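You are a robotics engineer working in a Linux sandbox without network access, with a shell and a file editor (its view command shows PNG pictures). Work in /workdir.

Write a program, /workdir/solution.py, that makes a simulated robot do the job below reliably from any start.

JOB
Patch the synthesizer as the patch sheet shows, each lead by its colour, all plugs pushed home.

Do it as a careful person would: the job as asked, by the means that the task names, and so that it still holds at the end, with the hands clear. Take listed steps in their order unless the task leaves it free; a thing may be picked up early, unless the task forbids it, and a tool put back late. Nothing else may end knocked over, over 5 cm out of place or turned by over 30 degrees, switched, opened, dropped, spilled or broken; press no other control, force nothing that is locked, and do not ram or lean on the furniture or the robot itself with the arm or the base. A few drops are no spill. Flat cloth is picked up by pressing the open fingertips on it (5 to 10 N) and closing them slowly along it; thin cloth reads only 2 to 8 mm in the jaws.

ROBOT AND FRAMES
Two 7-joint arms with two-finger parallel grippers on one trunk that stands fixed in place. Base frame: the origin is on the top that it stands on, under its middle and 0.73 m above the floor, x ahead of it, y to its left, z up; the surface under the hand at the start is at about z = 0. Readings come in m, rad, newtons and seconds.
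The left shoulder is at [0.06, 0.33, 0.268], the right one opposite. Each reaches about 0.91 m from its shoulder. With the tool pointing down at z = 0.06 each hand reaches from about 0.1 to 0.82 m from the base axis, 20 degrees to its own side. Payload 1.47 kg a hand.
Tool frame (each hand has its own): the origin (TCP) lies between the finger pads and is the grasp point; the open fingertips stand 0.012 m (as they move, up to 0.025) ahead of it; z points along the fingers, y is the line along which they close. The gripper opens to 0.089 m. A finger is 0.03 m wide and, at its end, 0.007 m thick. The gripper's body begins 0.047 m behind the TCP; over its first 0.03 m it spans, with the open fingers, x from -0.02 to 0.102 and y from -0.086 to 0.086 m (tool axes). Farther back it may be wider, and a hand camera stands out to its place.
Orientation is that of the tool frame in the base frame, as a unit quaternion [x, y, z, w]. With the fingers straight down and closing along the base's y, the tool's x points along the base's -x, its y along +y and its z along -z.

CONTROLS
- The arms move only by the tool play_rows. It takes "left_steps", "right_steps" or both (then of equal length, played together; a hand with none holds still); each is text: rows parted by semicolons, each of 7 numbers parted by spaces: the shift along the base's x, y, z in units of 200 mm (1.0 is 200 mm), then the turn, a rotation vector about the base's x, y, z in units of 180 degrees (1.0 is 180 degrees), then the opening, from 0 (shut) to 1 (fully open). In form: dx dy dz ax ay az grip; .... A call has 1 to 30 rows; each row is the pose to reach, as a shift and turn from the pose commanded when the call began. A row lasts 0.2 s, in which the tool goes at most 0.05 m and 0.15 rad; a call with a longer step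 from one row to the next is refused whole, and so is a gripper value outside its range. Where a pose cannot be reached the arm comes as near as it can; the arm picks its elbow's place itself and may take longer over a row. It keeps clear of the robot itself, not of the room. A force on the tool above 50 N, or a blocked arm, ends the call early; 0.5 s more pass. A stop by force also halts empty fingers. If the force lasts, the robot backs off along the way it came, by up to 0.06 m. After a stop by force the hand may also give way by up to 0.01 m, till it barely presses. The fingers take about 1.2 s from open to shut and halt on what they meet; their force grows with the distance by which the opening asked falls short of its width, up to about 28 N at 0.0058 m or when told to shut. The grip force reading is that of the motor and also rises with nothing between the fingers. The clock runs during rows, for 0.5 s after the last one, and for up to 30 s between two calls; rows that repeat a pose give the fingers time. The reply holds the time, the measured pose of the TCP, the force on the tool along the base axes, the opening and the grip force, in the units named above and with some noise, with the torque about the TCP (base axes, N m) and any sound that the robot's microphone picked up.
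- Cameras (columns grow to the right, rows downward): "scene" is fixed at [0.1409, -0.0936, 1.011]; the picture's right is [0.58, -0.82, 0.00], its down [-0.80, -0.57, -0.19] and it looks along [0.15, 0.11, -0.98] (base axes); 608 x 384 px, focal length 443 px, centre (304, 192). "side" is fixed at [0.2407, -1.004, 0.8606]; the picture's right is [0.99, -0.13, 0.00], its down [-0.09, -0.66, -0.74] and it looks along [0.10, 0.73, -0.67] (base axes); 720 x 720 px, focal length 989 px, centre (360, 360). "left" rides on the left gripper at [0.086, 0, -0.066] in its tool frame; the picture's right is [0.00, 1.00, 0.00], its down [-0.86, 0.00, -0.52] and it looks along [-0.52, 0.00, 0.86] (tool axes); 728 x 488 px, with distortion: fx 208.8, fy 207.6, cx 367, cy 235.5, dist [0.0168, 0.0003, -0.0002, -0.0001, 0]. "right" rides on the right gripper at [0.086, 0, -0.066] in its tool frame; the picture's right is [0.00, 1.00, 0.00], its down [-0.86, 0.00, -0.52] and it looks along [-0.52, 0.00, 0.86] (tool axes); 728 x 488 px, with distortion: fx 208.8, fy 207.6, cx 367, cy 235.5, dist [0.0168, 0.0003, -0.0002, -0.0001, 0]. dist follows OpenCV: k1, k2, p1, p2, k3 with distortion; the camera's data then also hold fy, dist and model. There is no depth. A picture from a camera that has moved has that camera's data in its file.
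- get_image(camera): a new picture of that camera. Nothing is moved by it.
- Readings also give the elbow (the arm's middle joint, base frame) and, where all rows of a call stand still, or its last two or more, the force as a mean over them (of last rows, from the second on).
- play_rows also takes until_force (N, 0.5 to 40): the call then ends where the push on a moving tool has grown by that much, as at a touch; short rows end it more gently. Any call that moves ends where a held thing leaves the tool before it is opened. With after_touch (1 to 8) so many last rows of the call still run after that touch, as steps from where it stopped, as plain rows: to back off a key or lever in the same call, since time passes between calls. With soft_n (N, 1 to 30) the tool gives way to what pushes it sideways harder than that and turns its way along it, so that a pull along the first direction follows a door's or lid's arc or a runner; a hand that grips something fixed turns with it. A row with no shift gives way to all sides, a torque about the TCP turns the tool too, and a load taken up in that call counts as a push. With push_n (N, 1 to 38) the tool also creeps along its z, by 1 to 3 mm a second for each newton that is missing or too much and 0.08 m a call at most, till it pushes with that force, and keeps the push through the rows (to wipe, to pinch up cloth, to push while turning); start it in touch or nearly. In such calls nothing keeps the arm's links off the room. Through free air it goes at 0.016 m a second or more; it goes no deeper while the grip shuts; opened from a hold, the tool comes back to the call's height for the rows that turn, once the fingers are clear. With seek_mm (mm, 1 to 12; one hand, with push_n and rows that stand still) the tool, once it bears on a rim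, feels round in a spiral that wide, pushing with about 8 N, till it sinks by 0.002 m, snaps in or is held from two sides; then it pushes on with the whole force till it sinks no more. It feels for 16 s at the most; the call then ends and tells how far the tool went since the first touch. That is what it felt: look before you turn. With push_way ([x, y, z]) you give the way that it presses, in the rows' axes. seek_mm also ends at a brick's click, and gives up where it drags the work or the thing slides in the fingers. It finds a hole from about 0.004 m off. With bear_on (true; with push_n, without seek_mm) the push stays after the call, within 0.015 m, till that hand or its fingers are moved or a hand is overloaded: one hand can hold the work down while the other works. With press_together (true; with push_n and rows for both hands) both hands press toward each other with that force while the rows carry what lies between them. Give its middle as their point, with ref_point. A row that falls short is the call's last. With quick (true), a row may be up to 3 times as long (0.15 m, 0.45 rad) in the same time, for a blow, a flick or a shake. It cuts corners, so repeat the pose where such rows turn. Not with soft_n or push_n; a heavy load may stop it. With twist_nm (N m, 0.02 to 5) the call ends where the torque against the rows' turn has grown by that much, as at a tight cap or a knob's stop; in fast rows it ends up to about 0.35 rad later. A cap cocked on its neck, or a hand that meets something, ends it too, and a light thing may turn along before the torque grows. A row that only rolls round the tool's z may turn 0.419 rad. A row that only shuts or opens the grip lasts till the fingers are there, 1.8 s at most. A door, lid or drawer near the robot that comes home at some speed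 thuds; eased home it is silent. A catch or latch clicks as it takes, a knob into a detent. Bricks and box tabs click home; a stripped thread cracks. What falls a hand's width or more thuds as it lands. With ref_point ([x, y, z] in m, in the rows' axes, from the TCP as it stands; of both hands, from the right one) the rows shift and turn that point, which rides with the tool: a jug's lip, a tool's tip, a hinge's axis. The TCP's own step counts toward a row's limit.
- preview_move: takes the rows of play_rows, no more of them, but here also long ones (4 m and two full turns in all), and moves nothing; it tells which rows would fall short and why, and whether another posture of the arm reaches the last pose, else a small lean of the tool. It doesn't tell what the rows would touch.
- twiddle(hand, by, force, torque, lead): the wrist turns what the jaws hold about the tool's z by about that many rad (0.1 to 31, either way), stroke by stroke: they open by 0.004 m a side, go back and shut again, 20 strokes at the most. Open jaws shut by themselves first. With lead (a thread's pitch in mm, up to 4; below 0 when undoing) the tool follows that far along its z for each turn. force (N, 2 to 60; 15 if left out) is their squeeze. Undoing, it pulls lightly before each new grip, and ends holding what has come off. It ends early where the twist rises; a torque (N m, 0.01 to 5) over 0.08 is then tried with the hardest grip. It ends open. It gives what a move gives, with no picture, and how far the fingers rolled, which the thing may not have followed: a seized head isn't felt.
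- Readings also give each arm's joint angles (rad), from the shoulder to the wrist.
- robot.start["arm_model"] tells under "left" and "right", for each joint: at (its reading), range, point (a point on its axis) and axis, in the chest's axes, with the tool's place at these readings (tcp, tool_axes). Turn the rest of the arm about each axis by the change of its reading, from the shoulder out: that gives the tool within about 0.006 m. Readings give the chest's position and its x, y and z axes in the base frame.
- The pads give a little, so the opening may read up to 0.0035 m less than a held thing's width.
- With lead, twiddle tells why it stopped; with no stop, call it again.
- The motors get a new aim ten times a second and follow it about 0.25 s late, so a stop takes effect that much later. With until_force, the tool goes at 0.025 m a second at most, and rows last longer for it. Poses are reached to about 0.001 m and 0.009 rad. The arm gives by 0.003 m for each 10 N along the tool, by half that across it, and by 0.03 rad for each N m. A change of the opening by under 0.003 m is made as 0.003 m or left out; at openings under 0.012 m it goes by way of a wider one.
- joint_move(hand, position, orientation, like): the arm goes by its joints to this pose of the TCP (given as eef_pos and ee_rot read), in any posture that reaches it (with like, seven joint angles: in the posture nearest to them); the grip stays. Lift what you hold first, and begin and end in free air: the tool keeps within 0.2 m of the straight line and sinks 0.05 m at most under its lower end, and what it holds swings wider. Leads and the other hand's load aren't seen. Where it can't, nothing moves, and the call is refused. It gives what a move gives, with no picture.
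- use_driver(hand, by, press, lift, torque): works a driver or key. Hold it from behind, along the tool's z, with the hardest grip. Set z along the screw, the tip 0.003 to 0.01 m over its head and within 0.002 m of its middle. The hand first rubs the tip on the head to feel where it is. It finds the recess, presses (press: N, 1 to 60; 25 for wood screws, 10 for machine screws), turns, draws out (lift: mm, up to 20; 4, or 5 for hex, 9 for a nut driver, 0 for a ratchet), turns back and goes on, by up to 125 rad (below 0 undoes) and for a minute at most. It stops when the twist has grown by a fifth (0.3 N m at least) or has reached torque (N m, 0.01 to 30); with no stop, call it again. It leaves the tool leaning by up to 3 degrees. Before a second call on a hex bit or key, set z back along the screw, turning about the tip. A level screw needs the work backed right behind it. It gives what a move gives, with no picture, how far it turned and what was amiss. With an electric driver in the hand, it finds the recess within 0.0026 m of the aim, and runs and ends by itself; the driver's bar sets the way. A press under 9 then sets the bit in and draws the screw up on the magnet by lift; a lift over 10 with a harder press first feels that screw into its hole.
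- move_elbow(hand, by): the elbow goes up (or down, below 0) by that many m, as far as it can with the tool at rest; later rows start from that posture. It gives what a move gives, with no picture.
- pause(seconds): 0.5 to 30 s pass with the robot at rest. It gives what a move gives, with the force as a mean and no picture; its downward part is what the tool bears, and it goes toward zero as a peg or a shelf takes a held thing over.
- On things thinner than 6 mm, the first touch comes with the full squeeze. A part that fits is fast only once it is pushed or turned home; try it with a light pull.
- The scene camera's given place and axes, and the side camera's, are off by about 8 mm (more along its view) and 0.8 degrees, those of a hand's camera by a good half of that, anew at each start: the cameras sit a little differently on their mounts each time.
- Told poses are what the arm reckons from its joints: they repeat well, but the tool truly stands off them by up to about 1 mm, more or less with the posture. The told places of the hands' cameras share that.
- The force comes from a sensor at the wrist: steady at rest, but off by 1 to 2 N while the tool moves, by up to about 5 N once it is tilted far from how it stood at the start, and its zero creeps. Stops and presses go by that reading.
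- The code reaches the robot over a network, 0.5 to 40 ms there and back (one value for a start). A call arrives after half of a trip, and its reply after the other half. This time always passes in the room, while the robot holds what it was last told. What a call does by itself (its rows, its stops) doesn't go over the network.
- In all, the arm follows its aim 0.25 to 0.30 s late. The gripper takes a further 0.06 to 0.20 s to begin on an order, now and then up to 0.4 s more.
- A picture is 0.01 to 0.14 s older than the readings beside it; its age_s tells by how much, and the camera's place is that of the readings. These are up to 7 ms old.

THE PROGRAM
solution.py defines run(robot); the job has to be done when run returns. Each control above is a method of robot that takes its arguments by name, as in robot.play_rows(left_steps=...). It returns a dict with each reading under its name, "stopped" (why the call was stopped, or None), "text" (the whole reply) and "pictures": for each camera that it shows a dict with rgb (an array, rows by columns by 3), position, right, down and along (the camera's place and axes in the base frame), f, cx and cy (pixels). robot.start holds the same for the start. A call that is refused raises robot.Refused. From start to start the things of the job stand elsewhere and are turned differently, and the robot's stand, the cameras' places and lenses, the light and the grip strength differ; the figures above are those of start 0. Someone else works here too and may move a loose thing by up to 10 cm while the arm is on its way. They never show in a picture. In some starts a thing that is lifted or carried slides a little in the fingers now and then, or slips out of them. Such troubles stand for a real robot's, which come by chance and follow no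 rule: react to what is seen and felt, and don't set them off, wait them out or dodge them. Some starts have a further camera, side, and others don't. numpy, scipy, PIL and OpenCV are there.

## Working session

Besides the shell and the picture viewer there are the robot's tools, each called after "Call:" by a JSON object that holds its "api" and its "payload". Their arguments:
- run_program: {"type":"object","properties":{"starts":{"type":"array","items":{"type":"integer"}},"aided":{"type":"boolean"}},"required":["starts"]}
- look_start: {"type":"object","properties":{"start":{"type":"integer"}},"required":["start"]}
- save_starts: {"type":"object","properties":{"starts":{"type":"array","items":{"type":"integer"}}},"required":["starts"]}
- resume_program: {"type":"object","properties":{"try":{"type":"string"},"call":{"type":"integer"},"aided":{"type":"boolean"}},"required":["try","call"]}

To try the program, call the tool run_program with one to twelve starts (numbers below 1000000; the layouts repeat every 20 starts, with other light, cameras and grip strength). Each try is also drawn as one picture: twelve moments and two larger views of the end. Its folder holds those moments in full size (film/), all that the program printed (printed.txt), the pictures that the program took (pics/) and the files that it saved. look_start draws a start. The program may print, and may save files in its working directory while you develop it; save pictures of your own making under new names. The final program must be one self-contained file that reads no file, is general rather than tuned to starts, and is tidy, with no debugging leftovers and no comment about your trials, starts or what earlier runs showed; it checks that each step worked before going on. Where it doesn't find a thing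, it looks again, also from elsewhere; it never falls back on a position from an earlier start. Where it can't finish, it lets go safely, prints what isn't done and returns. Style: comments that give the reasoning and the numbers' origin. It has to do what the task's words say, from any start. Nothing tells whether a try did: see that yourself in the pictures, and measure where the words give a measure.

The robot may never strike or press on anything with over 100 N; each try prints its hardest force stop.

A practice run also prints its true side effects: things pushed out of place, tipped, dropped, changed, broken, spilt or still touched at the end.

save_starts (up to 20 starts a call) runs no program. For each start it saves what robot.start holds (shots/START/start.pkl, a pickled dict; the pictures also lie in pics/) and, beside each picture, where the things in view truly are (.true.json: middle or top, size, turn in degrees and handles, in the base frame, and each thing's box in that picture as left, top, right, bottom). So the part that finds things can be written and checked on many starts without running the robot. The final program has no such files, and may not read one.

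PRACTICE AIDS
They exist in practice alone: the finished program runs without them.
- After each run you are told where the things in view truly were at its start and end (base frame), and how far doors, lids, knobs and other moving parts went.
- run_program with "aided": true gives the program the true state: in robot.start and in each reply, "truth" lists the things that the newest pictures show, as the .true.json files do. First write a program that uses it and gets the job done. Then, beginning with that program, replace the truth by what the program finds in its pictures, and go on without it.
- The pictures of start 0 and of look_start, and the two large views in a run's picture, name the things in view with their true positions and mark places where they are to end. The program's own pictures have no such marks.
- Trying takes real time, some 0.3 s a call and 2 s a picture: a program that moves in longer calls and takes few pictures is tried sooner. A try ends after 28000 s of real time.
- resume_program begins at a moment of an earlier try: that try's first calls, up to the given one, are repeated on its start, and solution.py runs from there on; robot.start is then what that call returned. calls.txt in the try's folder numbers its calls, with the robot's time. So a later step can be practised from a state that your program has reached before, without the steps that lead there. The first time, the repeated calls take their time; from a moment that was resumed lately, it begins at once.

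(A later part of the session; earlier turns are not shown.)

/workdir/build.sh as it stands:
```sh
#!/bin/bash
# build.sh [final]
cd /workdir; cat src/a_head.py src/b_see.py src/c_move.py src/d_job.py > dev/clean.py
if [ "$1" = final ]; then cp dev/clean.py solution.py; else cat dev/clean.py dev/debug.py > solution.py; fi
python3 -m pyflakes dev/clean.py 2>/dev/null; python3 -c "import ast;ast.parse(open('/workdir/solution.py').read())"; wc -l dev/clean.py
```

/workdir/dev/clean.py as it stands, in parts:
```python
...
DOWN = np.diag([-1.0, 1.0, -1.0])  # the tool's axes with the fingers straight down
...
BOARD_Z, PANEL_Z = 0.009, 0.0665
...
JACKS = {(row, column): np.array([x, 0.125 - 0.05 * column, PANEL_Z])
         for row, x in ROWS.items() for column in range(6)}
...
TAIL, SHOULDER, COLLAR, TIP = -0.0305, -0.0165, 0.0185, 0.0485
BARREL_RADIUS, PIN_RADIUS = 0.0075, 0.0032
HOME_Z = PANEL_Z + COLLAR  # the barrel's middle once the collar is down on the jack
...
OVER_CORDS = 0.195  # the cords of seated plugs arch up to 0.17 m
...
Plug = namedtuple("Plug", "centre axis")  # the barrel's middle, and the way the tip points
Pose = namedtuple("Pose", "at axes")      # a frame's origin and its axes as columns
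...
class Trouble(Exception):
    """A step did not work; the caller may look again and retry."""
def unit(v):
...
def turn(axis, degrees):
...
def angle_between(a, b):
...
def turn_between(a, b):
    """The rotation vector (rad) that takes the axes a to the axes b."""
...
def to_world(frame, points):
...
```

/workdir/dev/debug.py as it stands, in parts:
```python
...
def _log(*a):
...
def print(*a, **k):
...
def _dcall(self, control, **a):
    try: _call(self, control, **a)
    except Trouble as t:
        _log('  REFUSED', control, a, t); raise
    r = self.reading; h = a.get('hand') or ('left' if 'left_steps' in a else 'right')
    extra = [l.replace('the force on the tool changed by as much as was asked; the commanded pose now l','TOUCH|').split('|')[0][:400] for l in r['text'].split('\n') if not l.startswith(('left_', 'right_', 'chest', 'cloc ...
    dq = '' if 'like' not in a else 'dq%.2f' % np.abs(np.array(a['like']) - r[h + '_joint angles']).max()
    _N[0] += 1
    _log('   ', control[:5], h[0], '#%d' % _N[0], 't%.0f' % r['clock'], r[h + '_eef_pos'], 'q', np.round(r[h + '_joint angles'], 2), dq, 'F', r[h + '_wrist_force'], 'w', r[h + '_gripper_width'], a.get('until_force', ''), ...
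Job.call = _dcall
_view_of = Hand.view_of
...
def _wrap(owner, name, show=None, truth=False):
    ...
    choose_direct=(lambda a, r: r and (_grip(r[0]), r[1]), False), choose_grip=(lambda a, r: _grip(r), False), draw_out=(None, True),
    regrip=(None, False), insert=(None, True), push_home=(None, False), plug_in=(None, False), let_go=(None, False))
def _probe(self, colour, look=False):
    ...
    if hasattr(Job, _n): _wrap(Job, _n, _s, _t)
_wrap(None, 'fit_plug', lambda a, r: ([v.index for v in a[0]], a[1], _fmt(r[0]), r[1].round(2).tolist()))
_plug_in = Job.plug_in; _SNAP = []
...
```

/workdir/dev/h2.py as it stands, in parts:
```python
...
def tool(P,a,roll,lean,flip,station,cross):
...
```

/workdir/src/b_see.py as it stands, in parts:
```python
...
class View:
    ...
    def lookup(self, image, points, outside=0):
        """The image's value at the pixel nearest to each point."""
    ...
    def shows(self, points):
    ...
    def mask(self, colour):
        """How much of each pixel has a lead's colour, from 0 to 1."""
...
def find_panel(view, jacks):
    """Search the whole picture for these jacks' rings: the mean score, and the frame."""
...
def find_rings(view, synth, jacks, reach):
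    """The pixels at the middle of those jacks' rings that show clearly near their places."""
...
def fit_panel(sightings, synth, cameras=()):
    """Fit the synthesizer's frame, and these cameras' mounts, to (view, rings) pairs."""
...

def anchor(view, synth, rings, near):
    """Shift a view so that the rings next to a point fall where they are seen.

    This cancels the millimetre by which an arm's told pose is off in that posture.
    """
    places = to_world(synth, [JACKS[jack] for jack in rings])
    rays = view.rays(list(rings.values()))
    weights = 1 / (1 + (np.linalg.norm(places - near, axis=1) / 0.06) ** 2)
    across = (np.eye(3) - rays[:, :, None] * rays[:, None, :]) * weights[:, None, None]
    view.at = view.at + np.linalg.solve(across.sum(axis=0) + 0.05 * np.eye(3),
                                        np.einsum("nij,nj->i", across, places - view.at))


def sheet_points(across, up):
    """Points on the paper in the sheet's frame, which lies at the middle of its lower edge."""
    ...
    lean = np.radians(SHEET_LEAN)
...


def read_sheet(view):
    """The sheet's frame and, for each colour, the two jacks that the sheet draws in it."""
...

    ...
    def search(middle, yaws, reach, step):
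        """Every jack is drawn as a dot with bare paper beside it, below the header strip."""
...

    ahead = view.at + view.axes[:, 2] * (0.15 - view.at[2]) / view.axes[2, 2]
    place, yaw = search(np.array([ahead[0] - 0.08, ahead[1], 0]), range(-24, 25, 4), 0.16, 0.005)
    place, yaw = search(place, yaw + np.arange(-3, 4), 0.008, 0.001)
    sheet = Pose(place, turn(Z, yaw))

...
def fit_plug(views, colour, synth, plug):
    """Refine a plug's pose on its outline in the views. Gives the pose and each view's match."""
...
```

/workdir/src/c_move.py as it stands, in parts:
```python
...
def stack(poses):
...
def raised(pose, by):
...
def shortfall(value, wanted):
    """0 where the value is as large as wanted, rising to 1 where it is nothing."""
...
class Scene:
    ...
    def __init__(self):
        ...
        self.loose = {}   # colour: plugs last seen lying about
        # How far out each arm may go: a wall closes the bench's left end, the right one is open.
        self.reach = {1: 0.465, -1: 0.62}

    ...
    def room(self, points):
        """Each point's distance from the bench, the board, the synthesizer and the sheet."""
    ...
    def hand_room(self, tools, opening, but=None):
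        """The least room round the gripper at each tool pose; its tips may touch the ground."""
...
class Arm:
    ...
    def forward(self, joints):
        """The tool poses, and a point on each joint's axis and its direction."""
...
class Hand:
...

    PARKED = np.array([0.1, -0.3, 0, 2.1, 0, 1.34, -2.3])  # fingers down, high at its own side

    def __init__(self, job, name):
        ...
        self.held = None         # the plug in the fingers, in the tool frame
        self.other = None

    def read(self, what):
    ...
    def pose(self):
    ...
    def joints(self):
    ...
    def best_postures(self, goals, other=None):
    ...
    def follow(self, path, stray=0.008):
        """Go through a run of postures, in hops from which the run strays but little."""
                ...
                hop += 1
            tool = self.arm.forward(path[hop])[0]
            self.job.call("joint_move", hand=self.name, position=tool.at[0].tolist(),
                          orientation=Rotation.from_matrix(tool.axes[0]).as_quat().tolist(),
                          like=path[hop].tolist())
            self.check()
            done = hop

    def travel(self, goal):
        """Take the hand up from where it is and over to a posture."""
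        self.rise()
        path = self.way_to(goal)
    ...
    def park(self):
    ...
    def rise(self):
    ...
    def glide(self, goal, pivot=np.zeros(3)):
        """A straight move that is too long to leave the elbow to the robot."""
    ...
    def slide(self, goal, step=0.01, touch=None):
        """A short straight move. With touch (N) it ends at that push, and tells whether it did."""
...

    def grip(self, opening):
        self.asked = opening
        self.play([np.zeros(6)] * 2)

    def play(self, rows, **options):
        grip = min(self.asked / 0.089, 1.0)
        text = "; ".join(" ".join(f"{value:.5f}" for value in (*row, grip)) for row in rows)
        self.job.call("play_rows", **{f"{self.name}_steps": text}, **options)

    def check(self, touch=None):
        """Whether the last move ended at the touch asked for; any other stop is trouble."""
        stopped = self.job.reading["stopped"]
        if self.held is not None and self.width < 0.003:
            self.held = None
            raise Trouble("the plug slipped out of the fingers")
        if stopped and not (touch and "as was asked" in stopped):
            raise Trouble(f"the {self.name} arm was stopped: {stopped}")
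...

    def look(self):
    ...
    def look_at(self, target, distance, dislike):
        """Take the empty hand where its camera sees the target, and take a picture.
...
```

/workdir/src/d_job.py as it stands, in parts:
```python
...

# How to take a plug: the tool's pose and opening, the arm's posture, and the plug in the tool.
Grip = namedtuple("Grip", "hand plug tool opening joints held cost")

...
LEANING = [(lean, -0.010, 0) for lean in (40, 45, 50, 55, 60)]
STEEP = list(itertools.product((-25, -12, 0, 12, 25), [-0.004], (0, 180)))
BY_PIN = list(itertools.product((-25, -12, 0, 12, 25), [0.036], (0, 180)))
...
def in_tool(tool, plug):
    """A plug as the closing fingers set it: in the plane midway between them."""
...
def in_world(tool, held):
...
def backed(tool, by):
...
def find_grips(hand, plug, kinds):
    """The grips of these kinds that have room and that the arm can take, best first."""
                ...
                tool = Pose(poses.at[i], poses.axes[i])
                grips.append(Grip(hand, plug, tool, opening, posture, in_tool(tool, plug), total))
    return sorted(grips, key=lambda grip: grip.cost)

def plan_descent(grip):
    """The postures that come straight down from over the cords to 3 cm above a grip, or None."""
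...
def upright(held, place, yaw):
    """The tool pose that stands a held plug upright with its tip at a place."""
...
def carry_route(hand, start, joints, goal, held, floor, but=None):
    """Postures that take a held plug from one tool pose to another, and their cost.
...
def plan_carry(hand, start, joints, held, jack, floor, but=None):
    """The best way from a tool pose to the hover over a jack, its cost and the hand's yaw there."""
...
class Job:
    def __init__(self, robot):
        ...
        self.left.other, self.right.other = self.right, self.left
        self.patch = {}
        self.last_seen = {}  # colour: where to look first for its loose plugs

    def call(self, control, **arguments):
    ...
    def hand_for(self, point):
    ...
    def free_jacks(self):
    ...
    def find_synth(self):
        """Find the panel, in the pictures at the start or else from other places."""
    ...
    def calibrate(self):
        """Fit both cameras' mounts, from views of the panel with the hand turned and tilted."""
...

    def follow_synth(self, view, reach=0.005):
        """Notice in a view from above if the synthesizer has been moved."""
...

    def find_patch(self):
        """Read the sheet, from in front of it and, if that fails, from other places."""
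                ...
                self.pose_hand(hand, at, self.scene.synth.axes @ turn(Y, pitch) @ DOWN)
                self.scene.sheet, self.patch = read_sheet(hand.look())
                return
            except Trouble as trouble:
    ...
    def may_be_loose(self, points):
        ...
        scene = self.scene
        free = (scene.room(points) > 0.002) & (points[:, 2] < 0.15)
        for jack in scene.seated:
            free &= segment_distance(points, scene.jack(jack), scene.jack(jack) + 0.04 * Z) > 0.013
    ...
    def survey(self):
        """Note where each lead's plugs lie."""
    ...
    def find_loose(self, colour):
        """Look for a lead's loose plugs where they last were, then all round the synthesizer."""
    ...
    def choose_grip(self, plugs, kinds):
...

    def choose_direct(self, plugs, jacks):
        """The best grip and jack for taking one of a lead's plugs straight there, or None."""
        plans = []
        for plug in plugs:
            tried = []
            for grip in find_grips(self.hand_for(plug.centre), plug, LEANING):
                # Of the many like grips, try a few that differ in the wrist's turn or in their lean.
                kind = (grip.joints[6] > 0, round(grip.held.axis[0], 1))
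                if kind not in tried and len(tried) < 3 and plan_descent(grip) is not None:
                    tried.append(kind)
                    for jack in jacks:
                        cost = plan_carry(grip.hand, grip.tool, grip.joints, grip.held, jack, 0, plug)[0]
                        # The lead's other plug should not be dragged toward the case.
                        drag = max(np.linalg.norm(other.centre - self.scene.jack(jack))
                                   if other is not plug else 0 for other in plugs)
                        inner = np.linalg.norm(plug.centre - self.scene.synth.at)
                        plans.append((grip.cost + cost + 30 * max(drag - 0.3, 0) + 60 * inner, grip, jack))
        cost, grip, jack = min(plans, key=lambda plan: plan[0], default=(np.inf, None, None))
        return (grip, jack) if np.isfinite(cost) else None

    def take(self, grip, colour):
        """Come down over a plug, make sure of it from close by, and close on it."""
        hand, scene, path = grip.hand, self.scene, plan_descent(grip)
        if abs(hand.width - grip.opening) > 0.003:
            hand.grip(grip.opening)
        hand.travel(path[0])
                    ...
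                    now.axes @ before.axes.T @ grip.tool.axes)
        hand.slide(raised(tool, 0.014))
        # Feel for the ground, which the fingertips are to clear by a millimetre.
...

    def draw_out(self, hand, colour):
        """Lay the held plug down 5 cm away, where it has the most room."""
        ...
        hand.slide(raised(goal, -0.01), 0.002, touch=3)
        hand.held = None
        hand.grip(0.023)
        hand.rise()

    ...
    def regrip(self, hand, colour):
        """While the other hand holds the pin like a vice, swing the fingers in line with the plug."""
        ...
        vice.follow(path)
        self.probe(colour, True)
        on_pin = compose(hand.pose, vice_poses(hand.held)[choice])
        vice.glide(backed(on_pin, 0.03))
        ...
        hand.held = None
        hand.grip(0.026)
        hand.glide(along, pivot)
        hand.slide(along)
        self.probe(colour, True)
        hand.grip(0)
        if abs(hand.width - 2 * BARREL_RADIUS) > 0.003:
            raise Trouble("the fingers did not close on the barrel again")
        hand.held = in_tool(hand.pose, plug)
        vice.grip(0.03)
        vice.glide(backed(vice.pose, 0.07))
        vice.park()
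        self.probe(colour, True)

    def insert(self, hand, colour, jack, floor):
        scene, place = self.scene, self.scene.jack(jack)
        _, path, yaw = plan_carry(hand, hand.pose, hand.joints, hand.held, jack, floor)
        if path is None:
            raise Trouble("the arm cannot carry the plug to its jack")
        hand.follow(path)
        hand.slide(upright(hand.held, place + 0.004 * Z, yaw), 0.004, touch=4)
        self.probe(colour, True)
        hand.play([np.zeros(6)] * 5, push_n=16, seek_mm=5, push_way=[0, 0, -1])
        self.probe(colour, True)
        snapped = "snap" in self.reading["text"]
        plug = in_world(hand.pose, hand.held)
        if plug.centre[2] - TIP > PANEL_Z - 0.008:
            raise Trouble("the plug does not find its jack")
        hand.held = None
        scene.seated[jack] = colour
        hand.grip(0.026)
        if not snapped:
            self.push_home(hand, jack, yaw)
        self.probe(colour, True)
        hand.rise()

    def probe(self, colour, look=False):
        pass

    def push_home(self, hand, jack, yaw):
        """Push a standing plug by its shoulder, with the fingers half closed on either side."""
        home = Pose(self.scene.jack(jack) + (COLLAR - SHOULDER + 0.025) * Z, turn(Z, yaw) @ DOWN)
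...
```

View /workdir/mine/z.png

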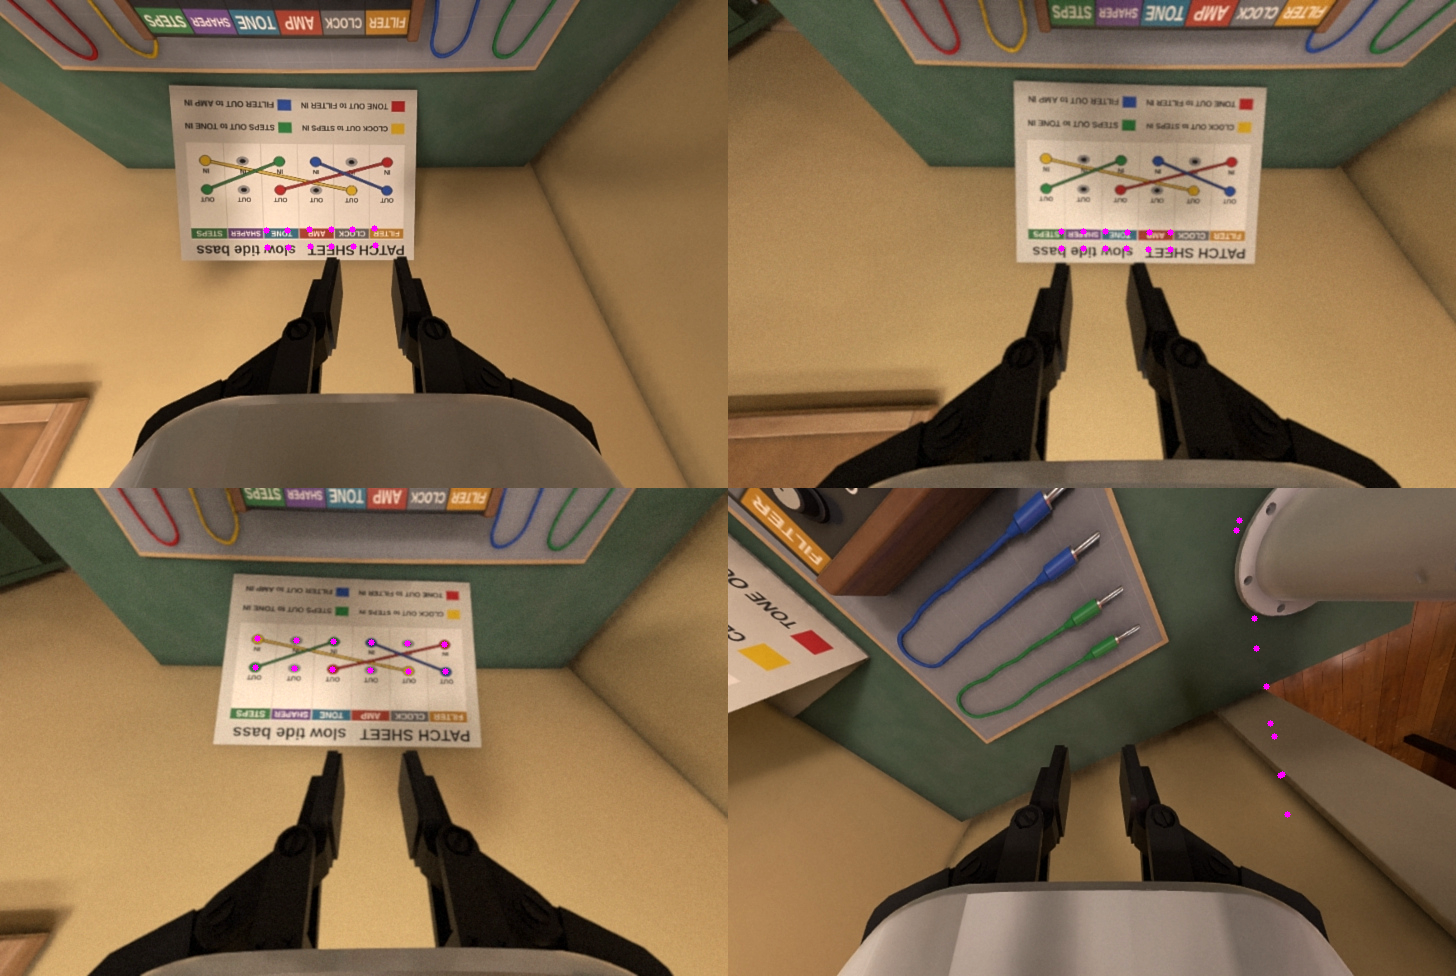

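```bash
cd /workdir && cp -r src dev/old2 && python3 - <<'E'
import re
def sub(path, a, b, n=1):
    s=open(path).read(); assert s.count(a)>=1, (path,a[:60]); open(path,'w').write(s.replace(a,b,n))
def cut(path, start, end, new=''):
    s=open(path).read(); i=s.index(start); j=s.index(end,i) if end else len(s); open(path,'w').write(s[:i]+new+s[j:])
B,C,D='src/b_see.py','src/c_move.py','src/d_job.py'
cut(B,'def anchor(','def sheet_points')
sub(B,'def read_sheet(view):','def read_sheet(view, synth):')
cut(B,'    ahead = view.at + view.axes','    place, yaw = search(place, yaw +','''    # The sheet stands somewhere behind the board.
    place, yaw = search(to_world(synth, 0.24 * X), range(-24, 25, 4), 0.16, 0.005)
''')
sub(C,"    PARKED = np.array([0.1, -0.3, 0, 2.1, 0, 1.34, -2.3])  # fingers down, high at its own side",
 "    PARKED = np.array([0, -0.45, 0, 1.95, 0, 0.7, -2.3])  # at its own side, over the other's way")
sub(C,"        self.other = None\n","        self.span = 0.0          # the opening that was read on that plug\n        self.other = None\n")
sub(C,'''        if self.held is not None and self.width < 0.003:
            self.held = None
            raise Trouble("the plug slipped out of the fingers")
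''','''        if self.held is not None and self.width < self.span - 0.003:
            raise Trouble("the plug slipped out of the grip")
''')
sub(C,'''            tool = self.arm.forward(path[hop])[0]
            self.job.call("joint_move", hand=self.name, position=tool.at[0].tolist(),
                          orientation=Rotation.from_matrix(tool.axes[0]).as_quat().tolist(),
                          like=path[hop].tolist())
            self.check()
            done = hop
''','''            tool = self.arm.forward(path[hop])[0]
            self.hop(Pose(tool.at[0], tool.axes[0]), path[hop])
            done = hop

    def hop(self, pose, joints):
        self.job.call("joint_move", hand=self.name, position=pose.at.tolist(),
                      orientation=Rotation.from_matrix(pose.axes).as_quat().tolist(),
                      like=joints.tolist())
        self.check()
''')
sub(C,'''    def grip(self, opening):
        self.asked = opening
        self.play([np.zeros(6)] * 2)
''','''    def grip(self, opening):
        self.asked, self.held = opening, None
        self.play([np.zeros(6)] * 2)

    def close_on(self, plug, radius):
        self.grip(0)
        if abs(self.width - 2 * radius) > 0.003:
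            raise Trouble(f"the {self.name} hand did not close on the plug")
        self.held, self.span = in_tool(self.pose, plug), self.width

    def press(self, force, rows, **options):
        """Push straight down; tells whether a plug was heard to snap home."""
        self.play([np.zeros(6)] * rows, push_n=force, push_way=[0, 0, -1], **options)
        return "snap" in self.job.reading["text"]
''')
sub(D,'hand.look())\n                return','hand.look(), self.scene.synth)\n                return')
sub(D,'"hand plug tool opening joints held cost"','"hand plug tool opening joints held depth cost"')
sub(D,"# How to take a plug: the tool's pose and opening, the arm's posture, and the plug in the tool.",
 "# How to take a plug: the tool's pose and opening, the arm's posture, the plug in the tool, and\n# how far the pads reach down past its axis.")
sub(D,'grips.append(Grip(hand, plug, tool, opening, posture, in_tool(tool, plug), total))',
 '''failed = sum(np.linalg.norm(tool.at - other.at) < 0.008 and np.linalg.norm(
                    turn_between(tool.axes, other.axes)) < 0.2 for other in scene.failed_grips)
                grips.append(Grip(hand, plug, tool, opening, posture, in_tool(tool, plug),
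                                  depths[i], total + 3 * failed))''')
sub(C,"        # How far out each arm","        self.failed_grips = []\n        # How far out each arm")
cut(D,'    def follow_synth(','    def find_patch','''    def follow_synth(self, view, reach=0.006):
        """Notice in a view from above if the synthesizer has been moved, and tell whether it has."""
        scene, before = self.scene, self.scene.synth
        # From a low angle, a small error in height would pass for a shift.
        jacks = [jack for jack in self.free_jacks() if view.shows(scene.jack(jack))
                 and angle_between(view.at - scene.jack(jack), Z) < 50]
        if len(jacks) < 4:
            return False
        synth, rings = before, find_rings(view, before, jacks, reach)
        if len(rings) <= len(jacks) / 3:
            score, synth = find_panel(view, self.free_jacks())
            rings = find_rings(view, synth, self.free_jacks(), 0.008) if score > 0.66 else {}
            if len(rings) < len(self.free_jacks()) - 2:
                return False
        if len(rings) < 4:
            return False
        synth, spots = fit_panel([(view, rings)], synth)[0], [JACKS[jack] for jack in rings]
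        # The arm's told pose is itself off by a millimetre.
        if np.linalg.norm(to_world(synth, spots) - to_world(before, spots), axis=1).mean() > 0.002:
            scene.synth = synth
        return scene.synth is not before

''')
sub(D,'''        free = (scene.room(points) > 0.002) & (points[:, 2] < 0.15)
''','''        # The sheet's coloured marks would pass for plugs, were places close before it allowed.
        free = (scene.room(points) > 0.003) & (points[:, 2] < 0.15)
        free &= (scene.room(points + 0.02 * X) > 0) | (points[:, 0] < scene.synth.at[0] + 0.1) | (points[:, 2] < 0.025)
''')
cut(D,'    def choose_direct(','    def take(','''    def choose_direct(self, plugs, jacks):
        """The best grip and jack for taking one of a lead's plugs straight there, or None."""
        scene, options = self.scene, []
        for plug in plugs:
            kinds = {}
            for grip in find_grips(self.hand_for(plug.centre), plug, LEANING):
                # Of the many like grips, try a few that differ in the wrist's turn or in their lean.
                kind = (grip.joints[6] > 0, round(grip.held.axis[0], 1))
                if kind not in kinds and len(kinds) < 3 and plan_descent(grip) is not None:
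                    kinds[kind] = grip
            for grip, jack in itertools.product(kinds.values(), jacks):
                # The lead's other plug should be left in the open, not dragged toward the case.
                drag = max(np.linalg.norm(other.centre - scene.jack(jack))
                           if other is not plug else 0 for other in plugs)
                options.append((grip.cost + 30 * max(drag - 0.3, 0)
                                + 60 * np.linalg.norm(plug.centre - scene.synth.at), grip, jack))
        least, best = np.inf, None
        for cost, grip, jack in sorted(options, key=lambda option: option[0]):
            if cost + 2 < least:  # hardly any carry costs less than 2
                cost += plan_carry(grip.hand, grip.tool, grip.joints, grip.held, jack, 0, grip.plug)[0]
                if cost < least:
                    least, best = cost, (grip, jack)
        return best

''')
cut(D,'        hand.slide(raised(tool, 0.014))','    def draw_out','''        scene.failed_grips.append(grip.tool)
        hand.slide(raised(tool, 0.014))
        # Feel for the ground, which the fingertips are to clear by a millimetre.
        if hand.slide(raised(tool, -0.0035), 0.002, touch=3):
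            hand.slide(raised(hand.pose, 0.0008))
        if hand.pose.at[2] - tool.at[2] > grip.depth - 0.002:
            raise Trouble("something lies under the fingers")
        on_pin = (to_world(tool, 0.02 * Z) - plug.centre) @ plug.axis > COLLAR + 0.005
        hand.close_on(plug, PIN_RADIUS if on_pin else BARREL_RADIUS)
        scene.failed_grips.pop()
        scene.loose[colour] = [other for other in scene.loose[colour] if other is not grip.plug]

''')
sub(D,'''        hand.held = None
        hand.grip(0.023)
''','''        hand.grip(0.023)
''')
cut(D,'''        hand.held = None
        hand.grip(0.026)
        hand.glide(along, pivot)''',None,'''        hand.grip(0.026)
        vice.held, vice.span = in_tool(vice.pose, plug), vice.width
        hand.glide(along, pivot)
        hand.slide(along)
        hand.close_on(plug, BARREL_RADIUS)
        vice.grip(0.03)
        vice.glide(backed(vice.pose, 0.07))
        vice.park()

    def bring(self, hand, jack, floor):
        """Carry the held plug to the hover over a jack; gives the hand's yaw there."""
        for _ in range(3):
            _, path, yaw = plan_carry(hand, hand.pose, hand.joints, hand.held, jack, floor)
            if path is None:
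                break
            hand.follow(path)
            if not self.follow_synth(hand.look()):
                return yaw
            floor = 0
        raise Trouble("the arm cannot carry the plug to its jack")

    def insert(self, hand, colour, jack, floor):
        """Put the held plug into a jack. If the tip misses it, the plug is set anew in the grip."""
        scene = self.scene
        for seek in (6, 10, 12):
            yaw = self.bring(hand, jack, floor)
            hand.slide(upright(hand.held, scene.jack(jack) + 0.004 * Z, yaw), 0.004, touch=4)
            self.probe(colour)
            snapped = hand.press(22, 5, seek_mm=seek)
            self.probe(colour, True)
            hand.check(touch=True)
            if snapped or in_world(hand.pose, hand.held).centre[2] - TIP < PANEL_Z - 0.012:
                break
            print(f"The {colour} plug did not find its jack; it is gripped anew.")
            self.regrip(hand, colour)
            floor = OVER_CORDS
        else:
            raise Trouble("the plug does not find its jack")
        scene.seated[jack] = colour
        hand.grip(0.026)
        if not snapped:
            self.push_home(hand, jack, yaw)
        self.leave(hand, colour)

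    def probe(self, colour, look=False):
        pass

    def push_home(self, hand, jack, yaw):
        """Push a standing plug by its shoulder, with the fingers half closed on either side."""
        home = Pose(self.scene.jack(jack) + (COLLAR - SHOULDER + 0.025) * Z, turn(Z, yaw) @ DOWN)
        for force in (30, 38):
            hand.glide(raised(home, 0.022), 0.025 * Z)
            hand.slide(raised(home, 0.022))
            hand.grip(0.0105)
            snapped = hand.press(force, 20, soft_n=3)
            proud = hand.pose.at[2] - home.at[2]
            hand.grip(0.026)
            if snapped or abs(proud) < 0.003:
                return
        self.doubtful = True

    def leave(self, hand, colour):
        """Take the fingers off a seated plug and up, without pulling at a cord.

        A cord that runs round a finger catches on the pad's upper edge, so the hand first steps
        away from the side on which the cord passes. At a tug it steps some other way.
        """
        hand.hop(raised(hand.pose, 0.008), hand.joints)
        hand.grip(0.036)
        edges = [(0.0155, side * (0.023 + 0.5 * max(-0.01 - z, 0)), z)
                 for side in (-1, 1) for z in np.arange(-0.036, 0.012, 0.001)]
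        view = hand.look()
        in_front = view.lookup(view.mask(colour), to_world(hand.pose, edges)).max() > 0.5
        away = unit(hand.pose.axes[:, 0] * (1, 1, 0)) * (-1 if in_front else 1)
        aside = np.cross(Z, away)
        for step in (0.03 * away, -0.06 * away, 0.03 * (away + aside), -0.06 * aside, 0.05 * away):
            hand.slide(Pose(hand.pose.at + step + 0.012 * Z, hand.pose.axes), touch=2.5)
            # By this height a cord between two seated plugs has slipped off or is taut.
            if not hand.slide(raised(hand.pose, 0.3 - hand.pose.at[2]), touch=2.5):
                return
            print("A cord has caught on the hand.")
            hand.slide(raised(hand.pose, -0.018), touch=6)
            hand.grip(0.06)
        self.doubtful = True

    def lay_down(self, hand, colour):
        """Put the held plug on the board beside the case, as near level as the grip allows."""
        scene, held, tether = self.scene, hand.held, self.tether(colour)
        tilt = np.degrees(np.arctan2(held.axis[0], held.axis[2]))
        lean = np.clip(np.copysign(90, tilt) - tilt, -50, 50)
        other_end = scene.jack(tether) if tether else self.last_seen[colour]
        tools, costs = [], []
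        for x, y, yaw in itertools.product((-0.1, -0.04), (-0.28, -0.23, 0.23, 0.28), range(0, 360, 30)):
            spot, axes = to_world(scene.synth, (x, y, BOARD_Z)), turn(Z, yaw) @ DOWN @ turn(Y, lean)
            low = ((hand.outline - held.centre) @ axes[2]).min()
            tools.append(Pose(spot + (0.02 - low) * Z - axes @ held.centre, axes))
            away = spot - other_end
            costs.append(40 * max(np.linalg.norm(away) - 0.28, 0) + angle_between(axes @ held.axis, away) / 60)
        costs += hand.best_postures(stack(tools))[1]
        costs += 10 * shortfall(scene.hand_room(stack(tools), 0.03), 0.025)
        for i in np.argsort(costs)[:min(12, np.isfinite(costs).sum())]:
            path, cost = carry_route(hand, hand.pose, hand.joints, tools[i], held, 0.13)
            if np.isfinite(cost):
                hand.follow(path)
                return

    def let_go(self, hand, colour):
        """After trouble: set down what is in the fingers, and take the hand up."""
        if hand.held is not None and hand.width > 0.003:
            hand.span = hand.width
            try:
                self.lay_down(hand, colour)
                hand.slide(raised(hand.pose, -min(hand.pose.at[2], 0.2)), touch=3)
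            except Trouble as trouble:
                print(f"Laying the {colour} plug down: {trouble}.")
        if hand.held is not None:
            self.last_seen[colour] = in_world(hand.pose, hand.held).centre * (1, 1, 0) + 0.016 * Z
        if hand.asked < 0.02:
            hand.grip(0.028)
        hand.rise()

    def plug_in(self, colour):
        """Put one of a lead's loose plugs into one of its empty jacks."""
        jacks = [jack for jack in self.patch[colour] if jack not in self.scene.seated]
        plugs = self.find_loose(colour)
        direct = self.choose_direct(plugs, jacks) if len(jacks) == 2 else None
        grip = direct[0] if direct else self.choose_grip(plugs, LEANING + STEEP)
        crowded = grip is None
        grip = grip or self.choose_grip(plugs, BY_PIN)
        if grip is None:
            raise Trouble("its plug lies where no grip has room")
        grip.hand.other.park()
        self.take(grip, colour)
        if direct:
            self.insert(grip.hand, colour, direct[1], 0)
        elif crowded:
            self.draw_out(grip.hand, colour)
        else:
            self.regrip(grip.hand, colour)
            jack = min(jacks, key=lambda jack: np.linalg.norm(self.scene.jack(jack) - grip.plug.centre))
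            self.insert(grip.hand, colour, jack, OVER_CORDS)

    def inspect(self):
        """Look whether each plug that was put in is still there, and home."""
        scene, views = self.scene, []
        middle = to_world(scene.synth, (-0.035, 0, HOME_Z))
        for hand in self.hands:
            hand.other.park()
            for bearing in (160, 110):
                way = turn(Z, hand.side * bearing) @ turn(Y, -40) @ X
                views.append(hand.look_at(middle + 0.04 * hand.side * Y, 0.26,
                                          lambda ways: angle_between(ways, way) / 20))
                self.follow_synth(views[-1])
        for jack, colour in list(scene.seated.items()):
            home = Plug(scene.jack(jack) + COLLAR * Z, -Z)
            plug, matches = fit_plug(views, colour, scene.synth, home)
            print("INSPECT", jack, colour, plug.centre - home.centre, matches.round(2).tolist())

    def missing(self, colour):
        return [jack for jack in self.patch[colour] if jack not in self.scene.seated]

    def patch_lead(self, colour):
        for _ in range(8):
            if not self.missing(colour):
                return
            try:
                self.plug_in(colour)
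            except Trouble as trouble:
                print(f"The {colour} lead: {trouble}.")
                for hand in self.hands:
                    self.let_go(hand, colour)

    def remoteness(self, colour):
        """How long a low way a lead's first plug needs; the back row counts as 0.1 m farther."""
        plug = self.last_seen.get(colour, self.scene.synth.at)
        return min(np.linalg.norm(self.scene.jack(jack) - plug) + 0.1 * (jack[0] == "OUT")
                   for jack in self.patch[colour])

    def do(self):
        self.find_synth()
        self.calibrate()
        self.find_patch()
        self.survey()
        self.patch_all()

    def patch_all(self):
        # The leads with the longest way go first, while no cords cross it.
        for colour in sorted(self.patch, key=self.remoteness, reverse=True):
            self.patch_lead(colour)
        self.inspect()
        for hand in self.hands:
            hand.park()


def run(robot):
    Job(robot).do()
''')
s=open(D).read().replace("        self.probe(colour, True)\n        on_pin","        self.probe(colour)\n        on_pin").replace("        self.probe(colour, True)\n        along","        along"); open(D,'w').write(s)
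sub(D,"        self.patch = {}\n","        self.patch = {}\n        self.doubtful = False  # whether a plug that was put in may have come out again\n")
sub(C,'''        if stopped and not (touch and "as was asked" in stopped):''','''        if stopped and not (touch is True or touch and "as was asked" in stopped):''')
sub('dev/debug.py',"let_go=(None, False))","let_go=(None, False), leave=(None, True), inspect=(None, False), lay_down=(None, False), bring=(lambda a, r: r, False))")
sub('dev/debug.py',"_wrap(None, 'fit_plug'","""_fs = Job.follow_synth
def _dfs(self, view, *a):
    b = self.scene.synth; r = _fs(self, view, *a)
    if r: _log('  SYNTH MOVED', view.index, self.scene.synth.at - b.at, self.scene.synth.axes[1, 0] - b.axes[1, 0])
    return r
Job.follow_synth = _dfs
_wrap(None, 'fit_plug'""")
sub('dev/debug.py',"    _N[0] += 1\n","    _N[0] += 1\n    if 'heard' in r['text'] or (r['stopped'] and 'as was asked' not in r['stopped']): _log('  NOTE', 't%.0f' % r['clock'], extra)\n")
E
./build.sh; grep -n "def regrip" -A38 src/d_job.py
```

```text
1663 dev/clean.py
463:    def regrip(self, hand, colour):
464-        """While the other hand holds the pin like a vice, swing the fingers in line with the plug."""
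465-        vice, tether = hand.other, self.tether(colour)
466-        other_end = self.scene.jack(tether) + 0.05 * Z if tether else self.last_seen[colour]
467-        vice.grip(0.04)
468-        hand.rise()
469-        for holding, helping, choice in plan_meetings(hand, other_end):
470-            path = hand.way_to(holding)
471-            if path is not None:
472-                break
473-        else:
474-            raise Trouble("the hands find no place to meet")
475-        hand.follow(path)
476-        path = vice.way_to(helping)
477-        if path is None:
478-            raise Trouble("the other hand cannot come to the plug")
479-        vice.follow(path)
480-        self.probe(colour)
481-        on_pin = compose(hand.pose, vice_poses(hand.held)[choice])
482-        vice.glide(backed(on_pin, 0.03))
483-        if vice.slide(on_pin, 0.005, touch=6):
484-            raise Trouble("something is in the other hand's way")
485-        vice.grip(0)
486-        if not 0.004 < vice.width < 0.017:
487-            raise Trouble("the other hand did not get the pin")
488-        plug = in_world(vice.pose, in_tool(vice.pose, in_world(hand.pose, hand.held)))
489-        along, pivot = compose(hand.pose, along_plug(in_tool(hand.pose, plug))), hand.held.centre
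490-        hand.grip(0.026)
491-        vice.held, vice.span = in_tool(vice.pose, plug), vice.width
492-        hand.glide(along, pivot)
493-        hand.slide(along)
494-        hand.close_on(plug, BARREL_RADIUS)
495-        vice.grip(0.03)
496-        vice.glide(backed(vice.pose, 0.07))
497-        vice.park()
498-
499-    def bring(self, hand, jack, floor):
500-        """Carry the held plug to the hover over a jack; gives the hand's yaw there."""
501-        for _ in range(3):
```

Call:
{"api": "run_program", "payload": {"starts": [0], "aided": true}}

```text
start 0: the program ran to its end; ended at 795 s after 628 calls; force stops 0; side effects: none; picture: runs/013_start0/film.png
truly, at the start (base frame, m): yellow synthesizer lead middle [0.414, -0.238, 0.013]; yellow synthesizer plug middle [0.274, -0.216, 0.017], turned -90.0 degrees; yellow synthesizer plug middle [0.274, -0.26, 0.017], turned -90.0 degrees; green synthesizer lead middle [0.414, 0.287, 0.013]; green synthesizer plug middle [0.273, 0.309, 0.017], turned -90.0 degrees; green synthesizer plug middle [0.273, 0.265, 0.017], turned -90.0 degrees; red synthesizer lead middle [0.414, -0.333, 0.013]; red synthesizer plug middle [0.274, -0.311, 0.017], turned -90.0 degrees; red synthesizer plug middle [0.274, -0.355, 0.017], turned -90.0 degrees; blue synthesizer lead middle [0.414, 0.192, 0.013]; blue synthesizer plug middle [0.273, 0.214, 0.017], turned -90.0 degrees; blue synthesizer plug middle [0.273, 0.17, 0.017], turned -90.0 degrees; desktop synthesizer middle [0.37, -0.023, 0.045], turned -90.0 degrees; synthesizer kit board middle [0.37, -0.023, 0.005], turned -90.0 degrees; patch sheet middle [0.65, -0.045, 0.133], turned -91.0 degrees
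truly, at the end (base frame, m): yellow synthesizer lead middle [0.392, -0.185, 0.107]; yellow synthesizer plug middle [0.272, -0.202, 0.017], turned -131.0 degrees; yellow synthesizer plug middle [0.31, -0.148, 0.076], turned -121.0 degrees; green synthesizer lead middle [0.316, -0.131, 0.2]; green synthesizer plug middle [0.365, -0.148, 0.076], turned 76.0 degrees; green synthesizer plug middle [0.31, -0.048, 0.076], turned -108.0 degrees; red synthesizer lead middle [0.39, 0.049, 0.166]; red synthesizer plug middle [0.365, -0.048, 0.076], turned -98.0 degrees; red synthesizer plug middle [0.31, 0.102, 0.076], turned 8.0 degrees; blue synthesizer lead middle [0.355, 0.106, 0.118]; blue synthesizer plug middle [0.31, 0.002, 0.076], turned -89.0 degrees; blue synthesizer plug middle [0.24, 0.151, 0.017], turned 69.0 degrees
A cord has caught on the hand.
The blue lead: the blue plug is not where it was.
The blue lead: the left arm has no clear way.
The blue lead: the blue plug is not where it was.
The blue lead: the blue plug is not where it was.
The blue lead: the left arm has no clear way.
The blue lead: the blue plug is not where it was.
The blue lead: the blue plug is not where it was.
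The yellow lead: its plug lies where no grip has room.
The yellow lead: its plug lies where no grip has room.
The yellow lead: its plug lies where no grip has room.
The yellow lead: its plug lies where no grip has room.
The yellow lead: its plug lies where no grip has room.
The yellow lead: its plug lies where no grip has room.
The yellow lead: its plug lies where no grip has room.
INSPECT ('OUT', 3) red [0.     0.0004 0.0013] [[0.96, 0.92], [0.85, 0.82], [1.0, 0.96], [0.91, 0.89]]
INSPECT ('IN', 0) red [ 0.0004 -0.0003  0.0014] [[1.0, 0.98], [1.0, 0.99], [1.0, 0.94], [0.0, 0.0]]
INSPECT ('IN', 3) green [-0.0005 -0.      0.0005] [[1.0, 0.97], [1.0, 0.95], [1.0, 0.84], [1.0, 0.96]]
INSPECT ('OUT', 5) green [0.0001 0.     0.0014] [[1.0, 0.94], [1.0, 0.9], [1.0, 0.93], [0.96, 0.68]]
INSPECT ('IN', 2) blue [-0.0004  0.0002  0.0007] [[1.0, 0.99], [1.0, 0.99], [1.0, 0.95], [1.0, 0.98]]
INSPECT ('IN', 5) yellow [-0.0001  0.0001  0.0012] [[1.0, 0.99], [1.0, 0.99], [1.0, 0.99], [1.0, 0.98]]
```

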